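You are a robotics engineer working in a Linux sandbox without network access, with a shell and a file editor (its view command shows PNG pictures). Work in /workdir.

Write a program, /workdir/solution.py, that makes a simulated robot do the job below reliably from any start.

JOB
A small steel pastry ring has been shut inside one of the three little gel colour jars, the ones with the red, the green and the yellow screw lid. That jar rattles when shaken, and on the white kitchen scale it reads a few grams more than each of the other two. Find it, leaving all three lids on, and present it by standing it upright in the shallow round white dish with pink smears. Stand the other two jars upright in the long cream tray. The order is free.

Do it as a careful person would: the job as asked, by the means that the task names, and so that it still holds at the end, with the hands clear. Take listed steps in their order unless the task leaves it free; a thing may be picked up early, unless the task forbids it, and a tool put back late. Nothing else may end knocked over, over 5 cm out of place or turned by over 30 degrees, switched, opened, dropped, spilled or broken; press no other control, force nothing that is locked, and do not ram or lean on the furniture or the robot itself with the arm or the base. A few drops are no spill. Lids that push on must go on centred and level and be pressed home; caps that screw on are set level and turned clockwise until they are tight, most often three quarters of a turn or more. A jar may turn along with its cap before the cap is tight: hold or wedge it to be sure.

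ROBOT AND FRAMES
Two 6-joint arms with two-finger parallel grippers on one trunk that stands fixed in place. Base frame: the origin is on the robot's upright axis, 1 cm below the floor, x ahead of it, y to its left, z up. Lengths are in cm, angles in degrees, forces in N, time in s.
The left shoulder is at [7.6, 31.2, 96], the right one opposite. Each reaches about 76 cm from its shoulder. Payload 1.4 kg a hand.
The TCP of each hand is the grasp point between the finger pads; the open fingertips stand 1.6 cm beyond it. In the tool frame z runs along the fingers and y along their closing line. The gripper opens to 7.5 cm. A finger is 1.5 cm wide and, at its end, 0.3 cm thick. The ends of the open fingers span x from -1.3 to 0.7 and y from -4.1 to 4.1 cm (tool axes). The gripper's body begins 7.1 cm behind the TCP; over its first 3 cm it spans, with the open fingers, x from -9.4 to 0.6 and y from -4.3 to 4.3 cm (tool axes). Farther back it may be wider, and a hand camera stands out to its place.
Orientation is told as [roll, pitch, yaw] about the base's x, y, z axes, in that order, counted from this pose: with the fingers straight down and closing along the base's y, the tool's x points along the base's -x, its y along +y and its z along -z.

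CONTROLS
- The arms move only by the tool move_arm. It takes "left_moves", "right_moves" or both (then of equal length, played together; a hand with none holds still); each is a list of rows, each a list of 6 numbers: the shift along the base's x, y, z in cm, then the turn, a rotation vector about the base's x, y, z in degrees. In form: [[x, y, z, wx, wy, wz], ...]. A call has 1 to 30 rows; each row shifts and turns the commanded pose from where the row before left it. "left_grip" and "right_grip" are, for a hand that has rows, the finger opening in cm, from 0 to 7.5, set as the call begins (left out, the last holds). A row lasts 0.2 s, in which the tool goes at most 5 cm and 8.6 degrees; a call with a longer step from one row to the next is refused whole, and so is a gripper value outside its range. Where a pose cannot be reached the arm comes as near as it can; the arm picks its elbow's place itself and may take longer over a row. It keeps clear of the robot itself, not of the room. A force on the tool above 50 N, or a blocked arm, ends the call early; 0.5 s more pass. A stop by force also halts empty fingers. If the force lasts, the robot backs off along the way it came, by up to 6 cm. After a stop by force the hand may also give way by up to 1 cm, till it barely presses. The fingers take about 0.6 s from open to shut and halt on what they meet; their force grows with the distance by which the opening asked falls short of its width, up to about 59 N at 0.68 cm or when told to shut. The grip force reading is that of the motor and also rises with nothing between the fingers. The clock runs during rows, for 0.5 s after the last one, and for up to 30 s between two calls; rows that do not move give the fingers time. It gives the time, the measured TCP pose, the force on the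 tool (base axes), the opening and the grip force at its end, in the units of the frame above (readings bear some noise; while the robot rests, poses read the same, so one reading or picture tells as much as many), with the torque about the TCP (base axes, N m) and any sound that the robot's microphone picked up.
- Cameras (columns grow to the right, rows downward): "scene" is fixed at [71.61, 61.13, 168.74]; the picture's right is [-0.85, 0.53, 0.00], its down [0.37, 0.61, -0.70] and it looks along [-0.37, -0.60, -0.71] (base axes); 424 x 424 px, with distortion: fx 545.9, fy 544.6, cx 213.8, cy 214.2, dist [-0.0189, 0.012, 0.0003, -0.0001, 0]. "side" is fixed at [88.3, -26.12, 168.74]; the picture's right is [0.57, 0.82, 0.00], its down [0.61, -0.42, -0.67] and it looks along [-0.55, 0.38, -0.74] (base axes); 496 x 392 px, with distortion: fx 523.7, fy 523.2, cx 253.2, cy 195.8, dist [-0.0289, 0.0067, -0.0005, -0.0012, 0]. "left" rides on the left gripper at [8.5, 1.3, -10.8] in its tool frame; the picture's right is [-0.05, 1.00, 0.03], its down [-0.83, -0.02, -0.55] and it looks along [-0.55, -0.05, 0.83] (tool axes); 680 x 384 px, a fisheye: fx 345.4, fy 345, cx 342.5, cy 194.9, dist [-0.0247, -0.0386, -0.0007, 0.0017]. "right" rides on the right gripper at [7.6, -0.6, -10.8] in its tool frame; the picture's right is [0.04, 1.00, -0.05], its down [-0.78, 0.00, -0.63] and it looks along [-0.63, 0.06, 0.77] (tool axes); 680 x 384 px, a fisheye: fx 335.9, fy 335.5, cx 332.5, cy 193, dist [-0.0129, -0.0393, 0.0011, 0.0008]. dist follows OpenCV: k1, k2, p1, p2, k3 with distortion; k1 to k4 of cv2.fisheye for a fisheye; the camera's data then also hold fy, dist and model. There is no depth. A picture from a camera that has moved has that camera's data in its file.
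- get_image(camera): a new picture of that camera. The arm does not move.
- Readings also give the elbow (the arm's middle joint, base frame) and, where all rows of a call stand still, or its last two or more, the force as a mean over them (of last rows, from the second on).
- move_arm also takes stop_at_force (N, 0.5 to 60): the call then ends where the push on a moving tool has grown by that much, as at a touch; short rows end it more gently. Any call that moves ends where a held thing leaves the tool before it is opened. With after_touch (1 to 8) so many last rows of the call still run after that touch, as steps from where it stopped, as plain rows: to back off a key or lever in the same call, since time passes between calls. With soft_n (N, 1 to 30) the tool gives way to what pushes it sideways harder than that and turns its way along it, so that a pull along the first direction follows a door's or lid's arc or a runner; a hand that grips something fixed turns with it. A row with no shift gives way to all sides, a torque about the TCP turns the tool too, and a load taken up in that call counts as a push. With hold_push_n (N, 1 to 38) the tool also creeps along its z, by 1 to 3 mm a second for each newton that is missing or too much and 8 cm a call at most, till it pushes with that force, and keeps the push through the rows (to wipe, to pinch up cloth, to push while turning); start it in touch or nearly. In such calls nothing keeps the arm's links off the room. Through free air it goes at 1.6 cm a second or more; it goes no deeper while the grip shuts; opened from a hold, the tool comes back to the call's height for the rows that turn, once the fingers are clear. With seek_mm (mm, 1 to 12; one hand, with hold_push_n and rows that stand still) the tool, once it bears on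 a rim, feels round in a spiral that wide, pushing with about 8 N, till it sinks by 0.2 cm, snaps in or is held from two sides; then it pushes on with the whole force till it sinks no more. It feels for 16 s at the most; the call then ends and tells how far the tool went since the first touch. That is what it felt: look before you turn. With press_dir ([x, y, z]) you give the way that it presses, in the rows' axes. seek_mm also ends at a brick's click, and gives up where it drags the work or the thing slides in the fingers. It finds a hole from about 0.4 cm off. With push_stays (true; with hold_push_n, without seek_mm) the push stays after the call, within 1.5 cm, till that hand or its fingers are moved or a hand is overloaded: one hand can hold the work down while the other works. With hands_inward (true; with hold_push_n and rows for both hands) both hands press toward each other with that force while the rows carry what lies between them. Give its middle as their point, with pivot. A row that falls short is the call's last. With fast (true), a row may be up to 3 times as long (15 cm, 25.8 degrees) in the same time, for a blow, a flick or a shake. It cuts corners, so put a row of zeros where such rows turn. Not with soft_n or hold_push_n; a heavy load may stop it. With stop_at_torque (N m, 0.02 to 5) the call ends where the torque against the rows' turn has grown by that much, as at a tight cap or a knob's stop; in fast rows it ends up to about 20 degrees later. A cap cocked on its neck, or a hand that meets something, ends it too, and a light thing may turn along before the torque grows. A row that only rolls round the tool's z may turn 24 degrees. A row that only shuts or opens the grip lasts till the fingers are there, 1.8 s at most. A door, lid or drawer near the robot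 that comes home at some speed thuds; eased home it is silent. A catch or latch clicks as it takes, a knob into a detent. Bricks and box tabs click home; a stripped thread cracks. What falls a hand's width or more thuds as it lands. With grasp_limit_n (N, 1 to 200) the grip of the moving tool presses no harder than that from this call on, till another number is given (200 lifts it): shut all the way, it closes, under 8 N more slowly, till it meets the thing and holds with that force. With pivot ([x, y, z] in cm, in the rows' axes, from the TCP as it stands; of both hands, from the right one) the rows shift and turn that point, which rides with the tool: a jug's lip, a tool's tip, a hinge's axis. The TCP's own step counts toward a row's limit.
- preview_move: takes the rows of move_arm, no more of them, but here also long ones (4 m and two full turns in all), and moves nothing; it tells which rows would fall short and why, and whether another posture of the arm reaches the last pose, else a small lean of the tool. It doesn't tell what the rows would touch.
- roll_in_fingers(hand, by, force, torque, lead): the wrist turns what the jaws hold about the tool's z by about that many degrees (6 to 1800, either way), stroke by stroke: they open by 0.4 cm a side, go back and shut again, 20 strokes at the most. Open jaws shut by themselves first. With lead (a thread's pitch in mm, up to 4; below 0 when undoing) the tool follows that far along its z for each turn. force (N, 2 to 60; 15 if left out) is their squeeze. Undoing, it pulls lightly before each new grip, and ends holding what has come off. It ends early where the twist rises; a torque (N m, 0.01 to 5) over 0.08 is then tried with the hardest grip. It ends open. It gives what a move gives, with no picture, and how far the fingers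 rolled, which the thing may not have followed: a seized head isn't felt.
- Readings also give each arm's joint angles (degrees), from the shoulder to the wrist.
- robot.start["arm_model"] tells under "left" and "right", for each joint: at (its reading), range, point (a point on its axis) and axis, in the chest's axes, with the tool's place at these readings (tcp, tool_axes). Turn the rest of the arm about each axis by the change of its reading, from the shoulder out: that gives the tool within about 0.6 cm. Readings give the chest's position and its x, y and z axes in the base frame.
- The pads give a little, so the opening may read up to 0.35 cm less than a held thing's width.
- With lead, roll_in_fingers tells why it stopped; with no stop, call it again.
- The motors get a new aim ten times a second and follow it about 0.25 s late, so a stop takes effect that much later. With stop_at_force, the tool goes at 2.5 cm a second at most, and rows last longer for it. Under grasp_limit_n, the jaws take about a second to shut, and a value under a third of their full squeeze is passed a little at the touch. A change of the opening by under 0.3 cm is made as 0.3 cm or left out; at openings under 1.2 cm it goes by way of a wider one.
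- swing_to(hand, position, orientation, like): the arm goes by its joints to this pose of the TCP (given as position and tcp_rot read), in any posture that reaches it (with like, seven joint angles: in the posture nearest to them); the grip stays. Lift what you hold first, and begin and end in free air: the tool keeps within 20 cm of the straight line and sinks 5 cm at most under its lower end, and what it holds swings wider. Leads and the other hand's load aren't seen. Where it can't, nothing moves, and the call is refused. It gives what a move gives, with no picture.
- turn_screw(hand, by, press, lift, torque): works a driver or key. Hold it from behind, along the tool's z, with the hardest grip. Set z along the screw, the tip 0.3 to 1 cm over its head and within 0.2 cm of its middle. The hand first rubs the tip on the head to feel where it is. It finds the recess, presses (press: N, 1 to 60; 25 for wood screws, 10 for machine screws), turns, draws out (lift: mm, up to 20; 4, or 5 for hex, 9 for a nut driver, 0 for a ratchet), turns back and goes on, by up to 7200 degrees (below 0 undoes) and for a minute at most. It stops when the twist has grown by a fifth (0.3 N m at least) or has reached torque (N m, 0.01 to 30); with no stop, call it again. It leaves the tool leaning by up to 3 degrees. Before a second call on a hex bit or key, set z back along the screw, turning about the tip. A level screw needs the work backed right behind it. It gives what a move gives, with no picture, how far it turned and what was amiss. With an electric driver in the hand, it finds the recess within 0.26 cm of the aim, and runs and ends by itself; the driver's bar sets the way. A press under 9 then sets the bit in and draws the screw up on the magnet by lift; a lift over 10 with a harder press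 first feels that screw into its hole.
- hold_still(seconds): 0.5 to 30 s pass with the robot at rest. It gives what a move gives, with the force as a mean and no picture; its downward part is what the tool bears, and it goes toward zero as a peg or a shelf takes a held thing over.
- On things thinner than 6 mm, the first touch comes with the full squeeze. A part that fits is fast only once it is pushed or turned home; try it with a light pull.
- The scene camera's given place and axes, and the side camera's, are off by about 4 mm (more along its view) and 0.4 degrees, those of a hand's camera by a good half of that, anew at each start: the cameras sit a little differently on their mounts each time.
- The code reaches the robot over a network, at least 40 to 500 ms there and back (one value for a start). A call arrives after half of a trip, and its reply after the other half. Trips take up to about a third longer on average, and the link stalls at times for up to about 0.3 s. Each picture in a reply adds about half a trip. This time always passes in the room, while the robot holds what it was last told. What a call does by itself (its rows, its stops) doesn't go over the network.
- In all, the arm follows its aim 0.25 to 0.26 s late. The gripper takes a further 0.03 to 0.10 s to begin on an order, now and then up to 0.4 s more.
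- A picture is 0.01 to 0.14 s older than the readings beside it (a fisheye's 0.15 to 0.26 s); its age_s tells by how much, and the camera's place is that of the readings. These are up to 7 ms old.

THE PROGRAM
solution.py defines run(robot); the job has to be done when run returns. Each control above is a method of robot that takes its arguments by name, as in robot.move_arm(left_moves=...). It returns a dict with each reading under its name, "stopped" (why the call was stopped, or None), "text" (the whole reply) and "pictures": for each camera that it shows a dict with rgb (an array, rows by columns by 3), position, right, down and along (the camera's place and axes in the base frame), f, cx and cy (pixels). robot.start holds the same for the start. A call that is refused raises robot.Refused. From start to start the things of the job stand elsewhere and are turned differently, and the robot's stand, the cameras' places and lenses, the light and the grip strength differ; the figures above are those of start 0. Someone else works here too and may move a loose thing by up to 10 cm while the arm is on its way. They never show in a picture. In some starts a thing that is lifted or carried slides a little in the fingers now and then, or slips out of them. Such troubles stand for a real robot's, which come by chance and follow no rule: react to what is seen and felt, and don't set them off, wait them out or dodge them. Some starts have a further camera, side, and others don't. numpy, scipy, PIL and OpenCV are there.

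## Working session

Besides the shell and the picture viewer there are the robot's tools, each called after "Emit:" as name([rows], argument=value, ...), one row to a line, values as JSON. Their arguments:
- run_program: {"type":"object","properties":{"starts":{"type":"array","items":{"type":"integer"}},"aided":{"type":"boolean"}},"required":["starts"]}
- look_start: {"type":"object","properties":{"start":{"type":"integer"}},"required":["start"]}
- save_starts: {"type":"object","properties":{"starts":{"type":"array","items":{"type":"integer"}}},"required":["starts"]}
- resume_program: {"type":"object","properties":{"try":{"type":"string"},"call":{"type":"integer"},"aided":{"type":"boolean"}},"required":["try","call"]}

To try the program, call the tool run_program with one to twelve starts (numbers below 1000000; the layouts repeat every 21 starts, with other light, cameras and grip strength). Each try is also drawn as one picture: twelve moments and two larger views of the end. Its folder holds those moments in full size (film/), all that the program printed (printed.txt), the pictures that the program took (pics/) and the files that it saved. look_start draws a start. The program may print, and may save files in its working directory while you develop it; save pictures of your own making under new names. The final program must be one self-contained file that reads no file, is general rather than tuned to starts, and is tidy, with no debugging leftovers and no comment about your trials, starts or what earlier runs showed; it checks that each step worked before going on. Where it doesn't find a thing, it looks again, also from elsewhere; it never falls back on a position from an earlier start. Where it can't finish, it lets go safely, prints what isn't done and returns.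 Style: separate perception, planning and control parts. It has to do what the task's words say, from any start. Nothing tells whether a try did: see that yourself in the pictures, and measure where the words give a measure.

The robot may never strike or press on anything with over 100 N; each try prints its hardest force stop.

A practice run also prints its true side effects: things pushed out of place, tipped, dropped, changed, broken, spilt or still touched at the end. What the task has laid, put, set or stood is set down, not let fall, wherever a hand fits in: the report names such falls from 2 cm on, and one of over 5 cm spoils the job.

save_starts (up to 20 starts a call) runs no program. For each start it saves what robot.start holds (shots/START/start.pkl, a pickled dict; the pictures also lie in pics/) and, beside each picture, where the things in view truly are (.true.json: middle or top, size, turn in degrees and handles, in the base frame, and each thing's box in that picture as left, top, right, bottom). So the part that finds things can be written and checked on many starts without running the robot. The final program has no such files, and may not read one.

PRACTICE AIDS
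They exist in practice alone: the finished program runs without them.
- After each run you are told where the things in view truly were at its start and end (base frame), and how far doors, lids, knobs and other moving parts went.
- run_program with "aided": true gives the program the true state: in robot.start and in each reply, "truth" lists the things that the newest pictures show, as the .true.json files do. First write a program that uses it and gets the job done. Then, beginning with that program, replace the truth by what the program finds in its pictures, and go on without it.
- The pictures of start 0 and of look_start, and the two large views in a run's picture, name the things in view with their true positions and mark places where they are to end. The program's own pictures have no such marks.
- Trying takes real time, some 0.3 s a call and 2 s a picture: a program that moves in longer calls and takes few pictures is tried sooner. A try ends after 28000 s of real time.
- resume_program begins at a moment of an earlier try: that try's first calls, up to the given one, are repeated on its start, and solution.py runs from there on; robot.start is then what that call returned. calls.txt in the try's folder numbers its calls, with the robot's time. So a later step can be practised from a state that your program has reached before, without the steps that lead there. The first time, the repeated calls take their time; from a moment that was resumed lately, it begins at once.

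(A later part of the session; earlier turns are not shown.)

View /workdir/runs/011_start6/film.png

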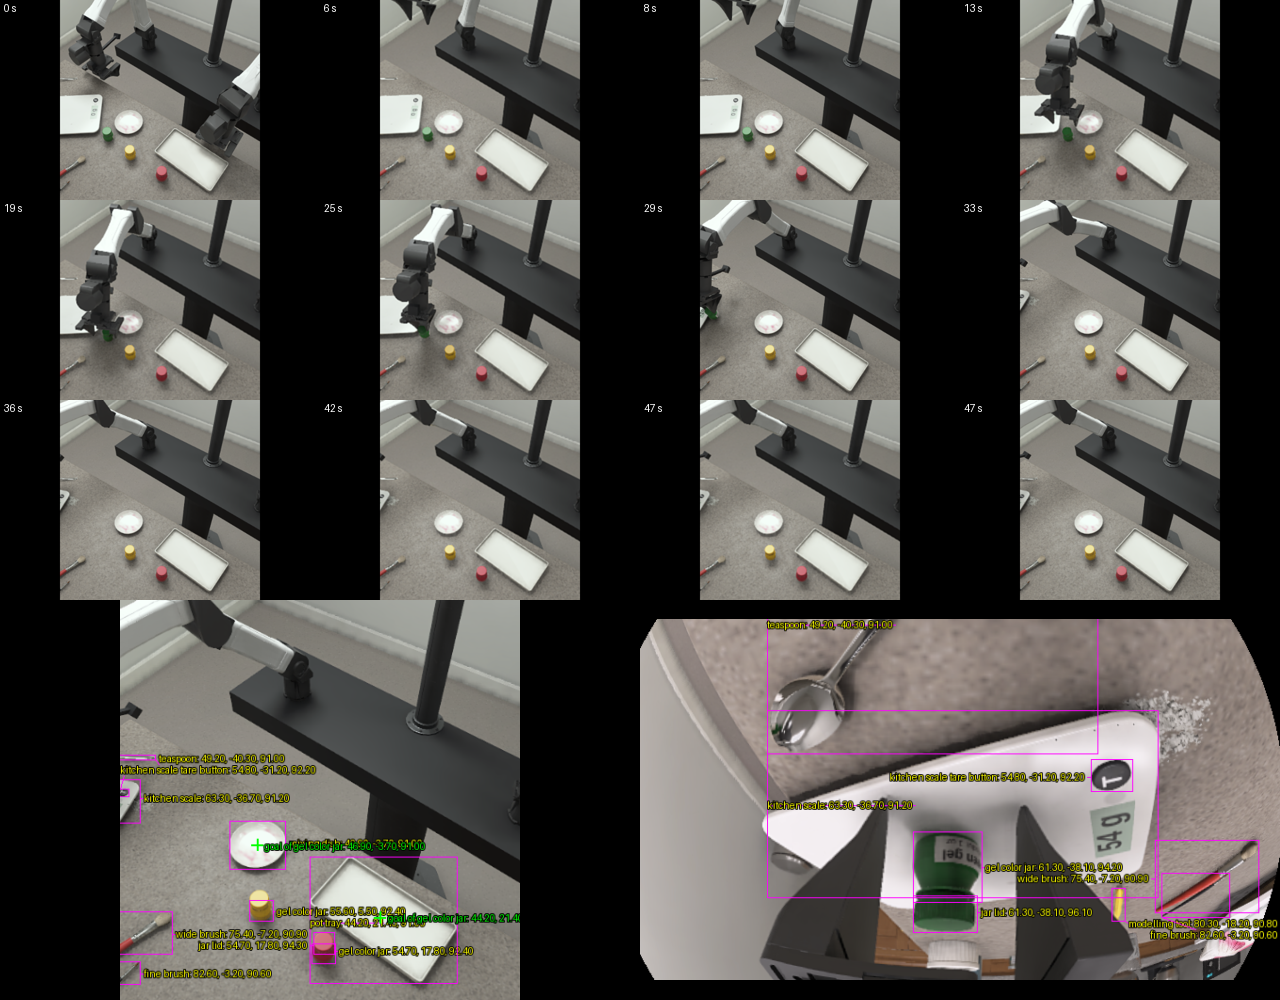

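```bash
cd /workdir/dev; ls -la . src; cat src/a_model.py; cat src/c_plan.py
```

```text
.:
total 6068
drwxr-xr-x 3 agent agent    4096 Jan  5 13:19 .
drwxr-xr-x 7 agent agent    4096 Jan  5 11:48 ..
-rw-r--r-- 1 agent agent    3756 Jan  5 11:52 ctl.py
-rw-r--r-- 1 agent agent    1693 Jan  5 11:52 e2.py
-rw-r--r-- 1 agent agent    2120 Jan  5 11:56 e3.py
-rw-r--r-- 1 agent agent    2686 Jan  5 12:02 e4.py
-rw-r--r-- 1 agent agent    1733 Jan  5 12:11 e5.py
-rw-r--r-- 1 agent agent    2682 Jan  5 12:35 e6.py
-rw-r--r-- 1 agent agent    1152 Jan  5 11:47 kin.py
-rw-r--r-- 1 agent agent    1113 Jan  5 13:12 lookopt.py
-rw-r--r-- 1 agent agent 3017749 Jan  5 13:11 m0.png
-rw-r--r-- 1 agent agent 3128513 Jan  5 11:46 m1.png
-rw-r--r-- 1 agent agent     924 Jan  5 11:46 mont.py
-rw-r--r-- 1 agent agent       0 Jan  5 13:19 out.txt
-rw-r--r-- 1 agent agent     357 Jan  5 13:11 show.py
drwxr-xr-x 2 agent agent    4096 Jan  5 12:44 src
-rw-r--r-- 1 agent agent    5880 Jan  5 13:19 stub_job.py
-rw-r--r-- 1 agent agent     884 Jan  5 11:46 tab.py

src:
total 32
drwxr-xr-x 2 agent agent  4096 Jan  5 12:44 .
drwxr-xr-x 3 agent agent  4096 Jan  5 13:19 ..
-rw-r--r-- 1 agent agent  5004 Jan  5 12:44 a_model.py
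-rw-r--r-- 1 agent agent 12154 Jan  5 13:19 c_plan.py
-rw-r--r-- 1 agent agent  3727 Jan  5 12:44 d_ctl.py
"""Find the gel colour jar that hides the ring by weighing the jars, stand it in the dish and the others in the tray.

The file has five parts: the model of the things, perception, planning, control and the job's own logic.
Lengths are in cm and angles in degrees, in the robot's base frame.
"""
from dataclasses import dataclass, field, replace

import cv2
import numpy as np
from scipy import ndimage, optimize
from scipy.spatial.transform import Rotation

# ======================================================================================================
# Model of the things
# ======================================================================================================

UP = np.array([0.0, 0.0, 1.0])
FINGERS_DOWN = np.diag([-1.0, 1.0, -1.0])
HANDS = ("left", "right")
COLOURS = ("red", "green", "yellow")

JAR_RADIUS = 1.8
JAR_HEIGHT = 4.5
LID_RADIUS = 1.5
LID_LEVEL = 3.9  # where the fingers take the lid, above the jar's foot


class Setback(Exception):
    """A step did not work; the job looks at the counter anew and goes on from what it sees."""


def unit(v):
    return v / np.linalg.norm(v, axis=-1, keepdims=True)


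def heading(azimuth):
    """Level unit vector at this azimuth."""
    a = np.radians(azimuth)
    return np.stack([np.cos(a), np.sin(a), np.zeros_like(a)], axis=-1)


def azimuth_of(v):
    return np.degrees(np.arctan2(v[..., 1], v[..., 0]))


def turn_matrix(turn):
    return Rotation.from_rotvec(turn, degrees=True).as_matrix()


def turn_between(axes_from, axes_to):
    return Rotation.from_matrix(axes_to @ axes_from.T).as_rotvec(degrees=True)


def tool_axes(azimuth, pitch):
    """Tool axes (columns) with a level closing line and the fingers raised by pitch toward azimuth."""
    azimuth, pitch = np.broadcast_arrays(azimuth, np.radians(pitch))
    ahead, sin, cos = heading(azimuth), np.sin(pitch)[..., None], np.cos(pitch)[..., None]
    return np.stack([-cos * ahead - sin * UP, np.cross(UP, ahead), sin * ahead - cos * UP], axis=-1)


@dataclass(frozen=True)
class Pose:
    position: np.ndarray
    axes: np.ndarray

    def shifted(self, shift):
        return Pose(self.position + shift, self.axes)

    def toward(self, other, share):
        return Pose(self.position + share * (other.position - self.position),
                    turn_matrix(share * turn_between(self.axes, other.axes)) @ self.axes)

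    def gap_to(self, other):
        """Distance and angle to another pose."""
        return np.linalg.norm(other.position - self.position), np.linalg.norm(turn_between(self.axes, other.axes))


@dataclass(frozen=True)
class Shape:
    """A low, wide thing whose outline is a rectangle with round corners."""
    half_length: float
    half_width: float
    corner: float
    rim: float  # height of the outline
    floor: float  # height at which a jar stands on it
    wall: float  # width of the raised border


SHAPES = {
    "dish": Shape(4.95, 4.95, 4.95, 1.4, 0.3, 1.6),
    "tray": Shape(10.75, 5.75, 1.0, 1.4, 0.3, 0.8),
    "scale": Shape(11.0, 8.5, 2.0, 1.8, 1.8, 0.5),
}


@dataclass(frozen=True)
class Flat:
    """The dish, the tray or the scale as it stands; yaw is the azimuth of its long side."""
    shape: Shape
    centre: np.ndarray
    yaw: float

    def _axes(self):
        return heading(np.array([self.yaw, self.yaw + 90.0]))[:, :2]

    def to_base(self, local):
        return self.centre + np.asarray(local, float) @ self._axes()

    def to_local(self, points):
        return (points[..., :2] - self.centre) @ self._axes().T

    def outside_by(self, points):
        """Signed level distance from the outline, negative within it."""
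        s = self.shape
        d = np.abs(self.to_local(points)) - [s.half_length - s.corner, s.half_width - s.corner]
        return np.linalg.norm(np.maximum(d, 0), axis=-1) + np.minimum(d.max(axis=-1), 0) - s.corner


@dataclass(frozen=True)
class Jar:
    middle: np.ndarray
    axis: np.ndarray  # from the foot to the lid

    def at_level(self, level):
        return self.middle + (level - JAR_HEIGHT / 2) * self.axis

    @property
    def foot(self):
        return self.at_level(0.0)

    @property
    def lid(self):
        return self.at_level(LID_LEVEL)

    @property
    def tilt(self):
        return np.degrees(np.arccos(np.clip(self.axis[2], -1, 1)))


@dataclass
class World:
    counter: float = None  # height of the counter's top
    jars: dict = field(default_factory=dict)
    flats: dict = field(default_factory=dict)

    def flat_under(self, point, margin=0.0):
        """Name of the flat thing that has this point at least margin within its outline, or None."""
        return next((name for name, flat in self.flats.items() if flat.outside_by(point) < -margin), None)

    def floor_at(self, point):
        name = self.flat_under(point)
        return self.counter + (SHAPES[name].floor if name else 0.0)

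    def without(self, colour):
        return replace(self, jars={c: jar for c, jar in self.jars.items() if c != colour})


# ======================================================================================================
# Planning
# ======================================================================================================

OPENING = 5.8  # finger opening on the way to and from a jar
CARRY_HEIGHT = 3.5  # of a carried jar's foot over the counter: above the rims, yet low
PITCHES = np.arange(10.0, 59.0, 2.0)
SWINGS = np.array([0.0, -12.0, 12.0, -25.0, 25.0, -40.0, 40.0, -60.0, 60.0])  # hand's azimuth against the arm's
EXTRA_MOVE_COST = 5.0


class ArmGeometry:
    """What one arm can reach, and the room that its hand takes up."""

    def __init__(self, start, hand):
        model = start["arm_model"][hand]
        points = np.array(model["point"]) + start["chest position"]
        shoulder, elbow, wrist = points[1], points[3], points[4]
        yaw_axis = np.array(model["axis"][5])
        knuckle = points[5] + yaw_axis * ((wrist - points[5]) @ yaw_axis)
        self.base = points[0] * [1, 1, 0]
        self.shoulder = np.array([np.linalg.norm((shoulder - self.base)[:2]), shoulder[2]])
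        self.links = [np.linalg.norm(v) for v in (elbow - shoulder, wrist - elbow, knuckle - wrist)]
        self.elbow_straight = model["at"][3] - np.degrees(np.arccos(unit(elbow - shoulder) @ unit(wrist - elbow)))
        self.tcp_offset = np.array(model["tool_axes"]) @ (np.array(model["tcp"]) + start["chest position"] - knuckle)
        self.ranges = np.array(model["range"])[[1, 3, 4, 5, 6]]
        pose, picture = reported_pose(start, hand), start["pictures"][hand]
        self.lens = pose.axes.T @ (picture["position"] - pose.position)
        self.gaze = pose.axes.T @ picture["along"]

    def azimuth(self, point):
        return azimuth_of(point[..., :2] - self.base[:2])

    def reaches(self, position, axes, spare=1.0):
        """Whether the poses lie within the joints' ranges, with more to spare the larger spare is."""
        upper, fore, last = self.links
        knuckle = position - axes @ self.tcp_offset - self.base
        out = heading(azimuth_of(knuckle))
        tool_x, tool_z = axes[..., 0], axes[..., 2]
        pitch = np.arctan2((tool_z * out).sum(-1), -tool_z[..., 2])
        yaw = np.arcsin(np.clip((tool_z * np.cross(UP, out)).sum(-1), -1, 1))
        unrolled = -np.cos(pitch)[..., None] * out - np.sin(pitch)[..., None] * UP
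        roll = np.arctan2((tool_x * np.cross(tool_z, unrolled)).sum(-1), (tool_x * unrolled).sum(-1))
        ahead = (knuckle * out).sum(-1) - self.shoulder[0] - last * np.sin(pitch)
        above = knuckle[..., 2] - self.shoulder[1] + last * np.cos(pitch)
        span = np.hypot(ahead, above)
        bend = np.arccos(np.clip((span ** 2 - upper ** 2 - fore ** 2) / (2 * upper * fore), -1, 1))
        lean = np.arctan2(ahead, above) - np.arctan2(fore * np.sin(bend), upper + fore * np.cos(bend))
        elbow = bend + np.radians(self.elbow_straight)
        joints = np.degrees(np.stack([lean, elbow, np.pi - pitch - lean - elbow, yaw + np.pi / 2, roll], axis=-1))
        within = (joints > self.ranges[:, 0] + 3 * spare) & (joints < self.ranges[:, 1] - 3 * spare)
        return within.all(axis=-1) & (span < upper + fore - 0.5 * spare)

    def hand_balls(self, opening):
        """Balls (x, y, z, radius in tool axes) that cover the fingers, the gripper's body and the camera."""
        balls = []
        for side in (-1, 1):
            for x, z, radius in ((0.2, 1.3, 0.3), (-0.6, 1.3, 0.3), (0.2, 0.2, 0.45), (-1.3, 0.2, 0.4),
                                 (0.0, -1.2, 0.7), (-2.2, -1.2, 0.5), (-0.3, -2.8, 1.0), (-3.6, -2.8, 0.7),
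                                 (-0.6, -4.6, 1.35), (-6.0, -4.6, 0.9)):
                balls.append([x, side * (opening / 2 + radius), z, radius])
            balls += [[-8.4, side * y, -8.1, 1.3] for y in (1.1, 3.3)]
        camera = self.lens - 1.1 * self.gaze
        balls += [[*camera, 1.7], [*(camera - [2.5, 0, 0]), 0.8], [-10.0, 0.0, -16.5, 3.5]]
        return np.array(balls)


def reported_pose(reply, hand):
    turn = Rotation.from_euler("xyz", reply[hand + "_tcp_rot"], degrees=True).as_matrix()
    return Pose(np.array(reply[hand + "_position"], float), turn @ FINGERS_DOWN)


def free_room(world, points):
    """Distance from each point to the nearest known thing, the counter included."""
    height = points[..., 2] - world.counter
    room = height
    for flat in world.flats.values():
        s, outside = flat.shape, flat.outside_by(points)
        off_wall = np.maximum(np.abs(outside + s.wall / 2) - s.wall / 2, 0)
        room = np.minimum(room, np.hypot(off_wall, np.maximum(height - s.rim, 0)))
        room = np.minimum(room, np.hypot(np.maximum(outside, 0), np.maximum(height - s.floor, 0)))
    for jar in world.jars.values():
        along = (points - jar.middle) @ jar.axis
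        across = np.linalg.norm(points - jar.middle - along[..., None] * jar.axis, axis=-1)
        radius = np.where(along > 0.2, LID_RADIUS, JAR_RADIUS)
        room = np.minimum(room, np.hypot(np.maximum(across - radius, 0), np.maximum(np.abs(along) - JAR_HEIGHT / 2, 0)))
    return room


def stand_off(geometry, position, rise):
    """A point on the hand's way to and from a grasp: higher by rise, and nearer to the arm's base."""
    return position + rise * (UP - 0.6 * heading(geometry.azimuth(position)))


def pose_costs(geometry, world, position, axes, opening=OPENING):
    """How awkward it is to take or leave a jar with the TCP at position, for each of the tool axes."""
    balls = geometry.hand_balls(opening)
    offsets = np.swapaxes(axes @ balls[:, :3].T, -1, -2)
    lifted = position + (world.counter + CARRY_HEIGHT - world.floor_at(position)) * UP
    way = [stand_off(geometry, position, rise) for rise in (0.0, 1.5, 3.0)]
    room = np.min([(free_room(world, p + offsets) - balls[:, 3]).min(axis=-1) for p in way], axis=0)
    reached = [np.all([geometry.reaches(p, axes, spare) for p in (way[0], way[-1], lifted)], axis=0)
               for spare in (0.8, 1.6, 2.6)]
    cost = 12.0 * np.maximum(1.3 - room, 0) ** 2 + 2.0 * ~reached[1] + 0.7 * ~reached[2]
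    return np.where(reached[0] & (room > 0.15), cost, np.inf)


def upright_costs(geometry, world, spot, pitches=PITCHES):
    """For a jar that stands at spot: the least cost at each pitch, and the hand's azimuth that gives it."""
    position = np.append(spot[:2], world.floor_at(spot) + LID_LEVEL)
    azimuths = geometry.azimuth(position) + SWINGS
    cost = pose_costs(geometry, world, position, tool_axes(azimuths, pitches[:, None]))
    cost = cost + (SWINGS / 45.0) ** 2 + (np.maximum(pitches[:, None] - 15.0, 0) / 25.0) ** 2
    return cost.min(axis=1), azimuths[cost.argmin(axis=1)]


def keeps_apart(world, spot, distance):
    return all(np.linalg.norm(spot[:2] - jar.middle[:2]) > distance for jar in world.jars.values())


def spots_on(world, name):
    """Free places for a jar on a flat thing, each with a cost that grows away from the best ones."""
    flat = world.flats[name]
    if name == "dish":
        local = [((0.0, 0.0), 0.0)]
    elif name == "tray":
        local = [((s, 0.0), ((abs(s) - 4.5) / 1.8) ** 2) for s in np.arange(-6.0, 6.1, 1.5)]
    else:
        local = [((s, t), (s * s + t * t) / 16.0) for s in (-3.5, 0.0, 3.5) for t in (-3.5, 0.0, 3.5)]
    return [(flat.to_base(p), cost) for p, cost in local if keeps_apart(world, flat.to_base(p), 5.5)]


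def spots_on_counter(world, bare):
    """Those of the bare points of the counter where a jar can wait, with a cost for being near to other things."""
    room = free_room(replace(world, counter=world.counter - 50.0, flats={}),
                     np.column_stack([bare, np.full(len(bare), world.counter + 1.0)])) - 2.0
    for flat in world.flats.values():
        room = np.minimum(room, flat.outside_by(bare))
    return [(p, max(4.2 - r, 0) ** 2) for p, r in zip(bare, room) if r > JAR_RADIUS + 1.0]


@dataclass(frozen=True)
class Move:
    """One hand takes a jar and stands it on the flat thing named by goal, or at spot on the counter."""
    cost: float
    hand: str
    axes: np.ndarray
    goal: str
    spot: np.ndarray


def plan_move(geometries, world, colour, goal, bare):
    """The next move that brings a jar toward its goal: straight there, or to where a new grasp gets it there."""
    others = world.without(colour)

    def costs_at(spot):
        return {hand: upright_costs(geometries[hand], others, spot) for hand in HANDS}

    def best_move(taking, leaving, name):
        moves = []
        for spot, spot_cost, costs in leaving:
            for hand in HANDS:
                total = taking[hand][0] + costs[hand][0] + spot_cost
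                k = total.argmin()
                moves.append(Move(total[k], hand, tool_axes(taking[hand][1][k], PITCHES[k]), name, spot))
        return min(moves, key=lambda move: move.cost, default=Move(np.inf, None, None, name, None))

    here = costs_at(world.jars[colour].middle)
    ends = [(spot, cost, costs_at(spot)) for spot, cost in spots_on(others, goal)] if goal else []
    best = best_move(here, ends, goal)
    if best.cost > EXTRA_MOVE_COST:
        for spot, cost in spots_on_counter(others, bare):
            stop = costs_at(spot)
            first = best_move(here, [(spot, cost, stop)], None)
            total = first.cost + (EXTRA_MOVE_COST + best_move(stop, ends, goal).cost if goal else 0.0)
            if total < best.cost:
                best = replace(first, cost=total)
    return best if np.isfinite(best.cost) else None


def plan_release(geometry, world, spots, pitch):
    """The best of the spots for a jar that is held at this pitch, with the tool axes there; None if none will do."""
    options = []
    for spot, spot_cost in spots:
        cost, azimuth = upright_costs(geometry, world, spot, np.array([pitch]))
        options.append((cost[0] + spot_cost, spot, tool_axes(azimuth[0], pitch)))
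    best = min(options, key=lambda option: option[0], default=(np.inf,))
    return best[1:] if np.isfinite(best[0]) else None


def plan_carry(geometry, world, begin, end):
    """Poses from begin to end, by way of one more if that keeps the hand and its jar off the other jars."""
    balls = geometry.hand_balls(2 * LID_RADIUS)
    shares = np.linspace(0.0, 1.0, 25)
    axes = np.array([begin.toward(end, share).axes for share in shares])
    offsets = np.swapaxes(axes @ balls[:, :3].T, -1, -2)
    halfway = begin.toward(end, 0.5)

    def cost(via):
        corners = np.array([begin.position, via.position, end.position])
        way = np.column_stack([np.interp(shares, [0.0, 0.5, 1.0], c) for c in corners.T])
        tight = np.maximum(1.5 - (free_room(world, way[:, None] + offsets) - balls[:, 3]).min(axis=1), 0)
        for jar in world.jars.values():
            gap = np.linalg.norm(way[:, :2] - jar.middle[:2], axis=1) - 2 * JAR_RADIUS
            tight = np.maximum(tight, 2.5 - gap)
        length = np.linalg.norm(np.diff(corners, axis=0), axis=1)
        return (length.sum() + 0.2 * np.ptp(length) + 30.0 * tight.max() ** 2 + 3.0 * (tight ** 2).sum()
                + 200.0 * (~geometry.reaches(way, axes, 0.5)).sum())

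    steps = np.arange(-16.0, 16.1, 2.0)
    return [min((halfway.shifted([x, y, 0.0]) for x in steps for y in steps), key=cost), end]


def within_reach(geometry, pose, spare=1.0):
    """The pose, with the fingers raised outward as far as the arm needs to get there."""
    across = np.cross(heading(geometry.azimuth(pose.position)), UP)
    for angle in np.arange(0.0, 60.0, 1.0):
        axes = turn_matrix(angle * across) @ pose.axes
        if geometry.reaches(pose.position, axes, spare):
            return Pose(pose.position, axes)
    raise Setback("a place is out of the arm's reach")


def lookout_pose(geometry, ahead=21.0, aside=6.0, rise=15.0, inward=12.0, pitch=33.0):
    """A pose beside the work, told from the arm's shoulder, from which the hand's camera overlooks the counter."""
    side = np.sign(geometry.base[1])
    position = geometry.base + [ahead, aside * side, geometry.shoulder[1] + rise]
    return within_reach(geometry, Pose(position, tool_axes(-side * inward, pitch)), 1.5)
```

```bash
cd /workdir/dev; cat src/d_ctl.py; cat stub_job.py; cat mont.py tab.py show.py; ls /workdir/runs
```

```text
# ======================================================================================================
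# Control
# ======================================================================================================

GRIP_FORCE = 30.0
ROW_TIME = 0.2
FREE_SPEED, CARRY_SPEED, NEAR_SPEED = 18.0, 8.0, 5.0  # cm a second


class Arm:
    """Moves one arm to poses in the base frame and keeps its newest readings."""

    def __init__(self, robot, hand):
        self.robot, self.hand, self.reply = robot, hand, robot.start
        self.geometry = ArmGeometry(robot.start, hand)
        self.command = self.pose

    @property
    def pose(self):
        return reported_pose(self.reply, self.hand)

    @property
    def opening(self):
        return self.reply[self.hand + "_opening"]

    @property
    def holds_jar(self):
        return 2.0 < self.opening < 2 * JAR_RADIUS + 0.4 and self.reply[self.hand + "_gripper_force"] > 5.0

    def _send(self, rows, **options):
        self.reply = self.robot.move_arm(**{self.hand + "_moves": np.asarray(rows, float).tolist()}, **options)

    def grip(self, opening):
        self._send(np.zeros((1, 6)), grasp_limit_n=GRIP_FORCE, **{self.hand + "_grip": opening})

    def _steps(self, poses, speed):
        last = self.command
        for pose in poses:
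            distance, angle = last.gap_to(pose)
            count = int(np.ceil(max(distance / (speed * ROW_TIME), angle / min(0.5 * speed, 6.0), 1)))
            yield from (last.toward(pose, (k + 1) / count) for k in range(count))
            last = pose

    def follow(self, poses, speed):
        """Goes through the poses on straight lines."""
        steps = [self.command, *self._steps(poses, speed)]
        rows = [np.append(b.position - a.position, turn_between(a.axes, b.axes)) for a, b in zip(steps, steps[1:])]
        for first in range(0, len(rows), 30):
            self._send(rows[first:first + 30])
            self.command = steps[min(first + 30, len(rows))]
            distance, angle = self.command.gap_to(self.pose)
            if self.reply["stopped"] or "out of reach" in self.reply["text"] or distance > 3.0 or angle > 8.0:
                self.command = self.pose
                raise Setback(f"the {self.hand} arm stopped short ({self.reply['stopped'] or 'pose not reached'})")

    def travel(self, poses):
        """Goes through the poses with an empty hand, whose fingers rise wherever the wrist needs it."""
        self.follow([within_reach(self.geometry, step, 0.6) for step in self._steps(poses, FREE_SPEED)],
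                    1.05 * FREE_SPEED)

    def settle(self, pose, tolerance=0.15):
        """Takes out what the joints' friction has left between the hand and the pose."""
        for _ in range(3):
            now = self.pose
            distance, angle = now.gap_to(pose)
            aim = Pose(self.command.position + pose.position - now.position, pose.axes @ now.axes.T @ self.command.axes)
            if (distance < tolerance and angle < 1.5) or aim.gap_to(pose)[0] > 2.2:
                return
            if not self.geometry.reaches(aim.position, aim.axes, 0.1):
                return
            self.follow([aim], NEAR_SPEED)

    def lower_to_touch(self, lowest):
        """Goes down in small steps until the hand no longer follows; False if it gets below lowest first."""
        step, lag = 0.35, 0.0
        while self.pose.position[2] > lowest:
            before = self.pose.position[2]
            self.follow([self.command.shifted(-step * UP)], NEAR_SPEED)
            sunk = before - self.pose.position[2]
            lag = lag + step - sunk if sunk < 0.7 * step else 0.0
            if lag > 0.5:
                return True
        return False


import pickle,builtins
OUT=open('out.txt','w')
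def print(*a):
    builtins.print(*a,file=OUT,flush=True)
LOG=[]
KNOWN=('t:','left_','right_','chest','left joints allow','right joints allow','taken')
class Rec:
    def __init__(s,robot):
        s.robot=robot;s.start=robot.start;s.Refused=robot.Refused;s.last=robot.start;s.tag='start';s.truth={};s.note(robot.start)
    def note(s,r):
        LOG.append((s.tag,r))
        for t in r.get('truth',[]):
            if 'centre' in t and t['name'] in('mixing dish','pot tray','kitchen scale'):
                n=t['name'].split()[1]
                if n in s.truth and np.linalg.norm(np.subtract(s.truth[n]['centre'],t['centre']))>0.25: print('  MOVED',n,s.truth[n]['centre'],t['centre'],s.tag,s.last['t'],s.last['left_position'],s.last['right_position'])
                s.truth[n]=t
        js=[]
        for t in r.get('truth',[]):
            if t['name']=='gel color jar' and t['centre'] not in [j['centre'] for j in js]: js.append(t)
        if len(js)==3: s.truth['jars']=dict(zip(('red','yellow','green'),js))
        s.js=js
    def move_arm(s,**kw):
        r=s.last=s.robot.move_arm(**kw);s.note(r)
        x=[l for l in r['text'].split('\n') if not l.startswith(KNOWN)]
        if x or r['stopped']: print('  TEXT',r['t'],s.tag,x,r['stopped'],[(j['centre'],j['tilt']) for j in s.js])
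        return r
    def get_image(s,camera):
        r=s.robot.get_image(camera=camera);s.note(r);return r
def run(robot):
    robot=Rec(robot)
    try: job(robot)
    finally: pickle.dump(LOG,open('log.pkl','wb'))
def job(robot):
    arms={h:Arm(robot,h) for h in HANDS};geo={h:a.geometry for h,a in arms.items()}
    def world():
        T=robot.truth;w=World(T['dish']['foot_top_z'][0])
        for n in SHAPES: w.flats[n]=Flat(SHAPES[n],np.array(T[n]['centre'][:2]),T[n]['yaw']+(90 if n=='scale' else 0))
        for c,t in T['jars'].items(): w.jars[c]=Jar(np.array(t['centre'])+0.15*UP,UP)
        return w
    def pics(tag,cams):
        robot.tag=tag
        for c in cams:
            if c in robot.start['pictures']: robot.get_image(camera=c)
    for a in arms.values():
        p=a.pose
        a.travel([p.shifted(max(0,101-p.position[2])*UP),lookout_pose(a.geometry)])
    pics('survey',['left','right','side','scene'])
    w=world()
    hull=cv2.convexHull(np.array([f.centre for f in w.flats.values()]+[j.middle[:2] for j in w.jars.values()],np.float32))
    bare=np.array([(x,y) for x in np.arange(30,75,2.) for y in np.arange(-30,30,2.) if cv2.pointPolygonTest(hull,(x,y),True)>-1])
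    order=sorted(COLOURS,key=lambda c:w.jars[c].middle[1])
    todo=[(order[0],'scale'),(order[0],'tray'),(order[1],'scale'),(order[1],'dish'),(order[2],'scale'),(order[2],'tray')]
    for n in range(14):
        w=world()
        if any(t['tilt']>30 for t in robot.truth['jars'].values()): print('FALLEN');return
        while todo and w.flat_under(w.jars[todo[0][0]].middle,2.2)==todo[0][1]: todo.pop(0)
        if not todo: return
        c,goal=todo[0]
        m=plan_move(geo,w,c,goal,bare)
        if m is None: print('NO PLAN',c,goal);return
        a=arms[m.hand];g=a.geometry;pitch=np.degrees(np.arccos(-m.axes[2,2]))
        print(robot.last['t'],c,goal,m.hand,m.goal,m.spot.round(1),'cost %.1f pitch %.0f'%(m.cost,pitch))
        try:
            lid=w.jars[c].lid;robot.tag='go'
            a.travel([Pose(stand_off(g,lid,7.5),m.axes)]);pics('high '+c,[a.hand])
            if np.linalg.norm(world().jars[c].lid-lid)>1: raise Setback('jar moved %s %s'%(lid,world().jars[c].lid))
            a.travel([Pose(stand_off(g,lid,3),m.axes)]);pics('pre '+c,[a.hand])
            if np.linalg.norm(world().jars[c].lid-lid)>1: raise Setback('jar moved late %s %s'%(lid,world().jars[c].lid))
            P=Pose(lid,m.axes);a.follow([P],NEAR_SPEED);a.settle(P);pics('at '+c,[a.hand])
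            a.grip(0);o=a.opening
            z=w.counter+CARRY_HEIGHT+LID_LEVEL;robot.tag='lift'
            P=Pose(np.r_[lid[:2],z],m.axes);a.follow([P],NEAR_SPEED);a.settle(P,0.4);pics('held '+c,[a.hand])
            off=lambda:(min((np.array(j['centre'])+1.8*UP-a.pose.position for j in robot.js),key=np.linalg.norm).round(1),min(robot.js,key=lambda j:np.linalg.norm(j['centre']-a.pose.position))['tilt'],a.opening)
            o1=off()
            for k in range(3):
                w=world().without(c)
                rel=plan_release(g,w,spots_on(w,m.goal) if m.goal else [(m.spot,0)],pitch) or plan_release(g,w,spots_on_counter(w,bare),pitch)
                E=Pose(np.r_[rel[0],z],rel[1])
                if k and E.gap_to(P)[0]<0.5: break
                robot.tag='carry';a.follow(plan_carry(g,w,P,E),CARRY_SPEED);P=E;ez=a.pose.position[2]-z
                pics('hover %s %s'%(c,m.goal),['scene',a.hand])
            o2=off();zt=w.floor_at(rel[0])+LID_LEVEL;robot.tag='lower'
            P=Pose(np.r_[rel[0],zt+1.0],rel[1]);a.follow([P],NEAR_SPEED);a.settle(P,0.3)
            ok=a.lower_to_touch(zt-1.5)
            print('    grip',o,'held',*o1,'hover',*o2,'ez %.1f touch %.2f'%(ez,a.pose.position[2]-zt),ok,*off())
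            robot.tag='release';a.grip(OPENING)
        except Setback as e:
            print('  SETBACK',e);a.grip(OPENING)
        P=a.pose
        a.follow([within_reach(g,Pose(stand_off(g,P.position,3),P.axes),.3)],NEAR_SPEED)
        way=[Pose(stand_off(g,P.position,7.5),P.axes)]
        w=world()
        if m.goal=='scale':
            d=np.r_[w.flats['scale'].to_base([-8.5,0]),w.counter+11]
            a.travel(way+[Pose(d,tool_axes(g.azimuth(d),0.))]);way=[];pics('display0 '+c,[a.hand])
            u=heading(g.azimuth(d));v=np.cross(UP,u)
            for k,e in enumerate((d-6*u-1.5*UP+3*v,d-2*u-7*v)):
                a.travel([Pose(e,tool_axes(g.azimuth(e),3.))]);pics('display%d '%(k+1)+c,[a.hand])
        robot.tag='back';a.travel(way+[lookout_pose(g)])
        pics('survey',['left','right','scene'])
import pickle, numpy as np, cv2, sys
def load(s): return pickle.load(open(f'/workdir/shots/{s}/start.pkl','rb'))
def montage(ims, cols, out):
    h=max(i.shape[0] for i in ims); w=max(i.shape[1] for i in ims)
    rows=(len(ims)+cols-1)//cols
    M=np.zeros((rows*h,cols*w,3),np.uint8)
    for k,i in enumerate(ims):
        M[(k//cols)*h:(k//cols)*h+i.shape[0],(k%cols)*w:(k%cols)*w+i.shape[1]]=i
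    cv2.imwrite(out,M[:,:,::-1])
if __name__=='__main__':
    d=load(0)
    for k,v in d.items():
        if k!='pictures': print(k,':',v)
    print({k:{a:(b.shape if a=='rgb' else b) for a,b in v.items()} for k,v in d['pictures'].items()})
    for n,ss in enumerate([range(0,9),range(9,20)]):
        ims=[]
        for s in ss:
            im=load(s)['pictures']['scene']['rgb'].copy()
            cv2.putText(im,str(s),(5,20),0,0.7,(255,0,0),2); ims.append(im)
        montage(ims,3 if n==0 else 4,f'/workdir/dev/m{n}.png')
import json,glob,sys
from mont import *
def truth(s):
    out=[]
    for f in sorted(glob.glob(f'/workdir/shots/{s}/pics/*.true.json')):
        for t in json.load(open(f))['things']:
            t={k:v for k,v in t.items() if k!='box'}
            if t not in out: out.append(t)
    return out
if __name__=='__main__':
  for s in range(0,25):
    d=load(s)
    print('==',s,list(d['pictures']),'L',d['left_position'],'R',d['right_position'], 'cam',d['pictures']['scene']['position'],d['pictures']['scene']['rgb'].shape, d['pictures']['side']['position'])
    o=[]
    for t in truth(s):
        if t['name'] in('gel color jar','mixing dish','pot tray','kitchen scale') and 'centre' in t:
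            o.append(f"{t['name'].split()[-1]} {t['centre']} {t['size'] if t['name']!='kitchen scale' else ''} {t['yaw'] if 'jar' not in t['name'] else ''}")
    print('  ','; '.join(sorted(o)))
import sys
from mont import *
def log(run): return pickle.load(open(f'/workdir/runs/{run}/log.pkl','rb'))
def pics(run,tag,cams=('left','right')):
    return [(t,c,r) for t,r in log(run) for c in r['pictures'] if t.startswith(tag) and c in cams]
def up(c,r): 
    im=r['pictures'][c]['rgb']
    return (im[::-1,::-1] if c in('left','right') else im).copy()
003_start0
004_start0
004_start1
005_start0
006_start9
007_start9
008_start9
009_start9
010_start15
010_start2
011_start0
011_start1
011_start10
011_start11
011_start12
011_start3
011_start4
011_start5
011_start6
011_start7
011_start8
011_start9
```

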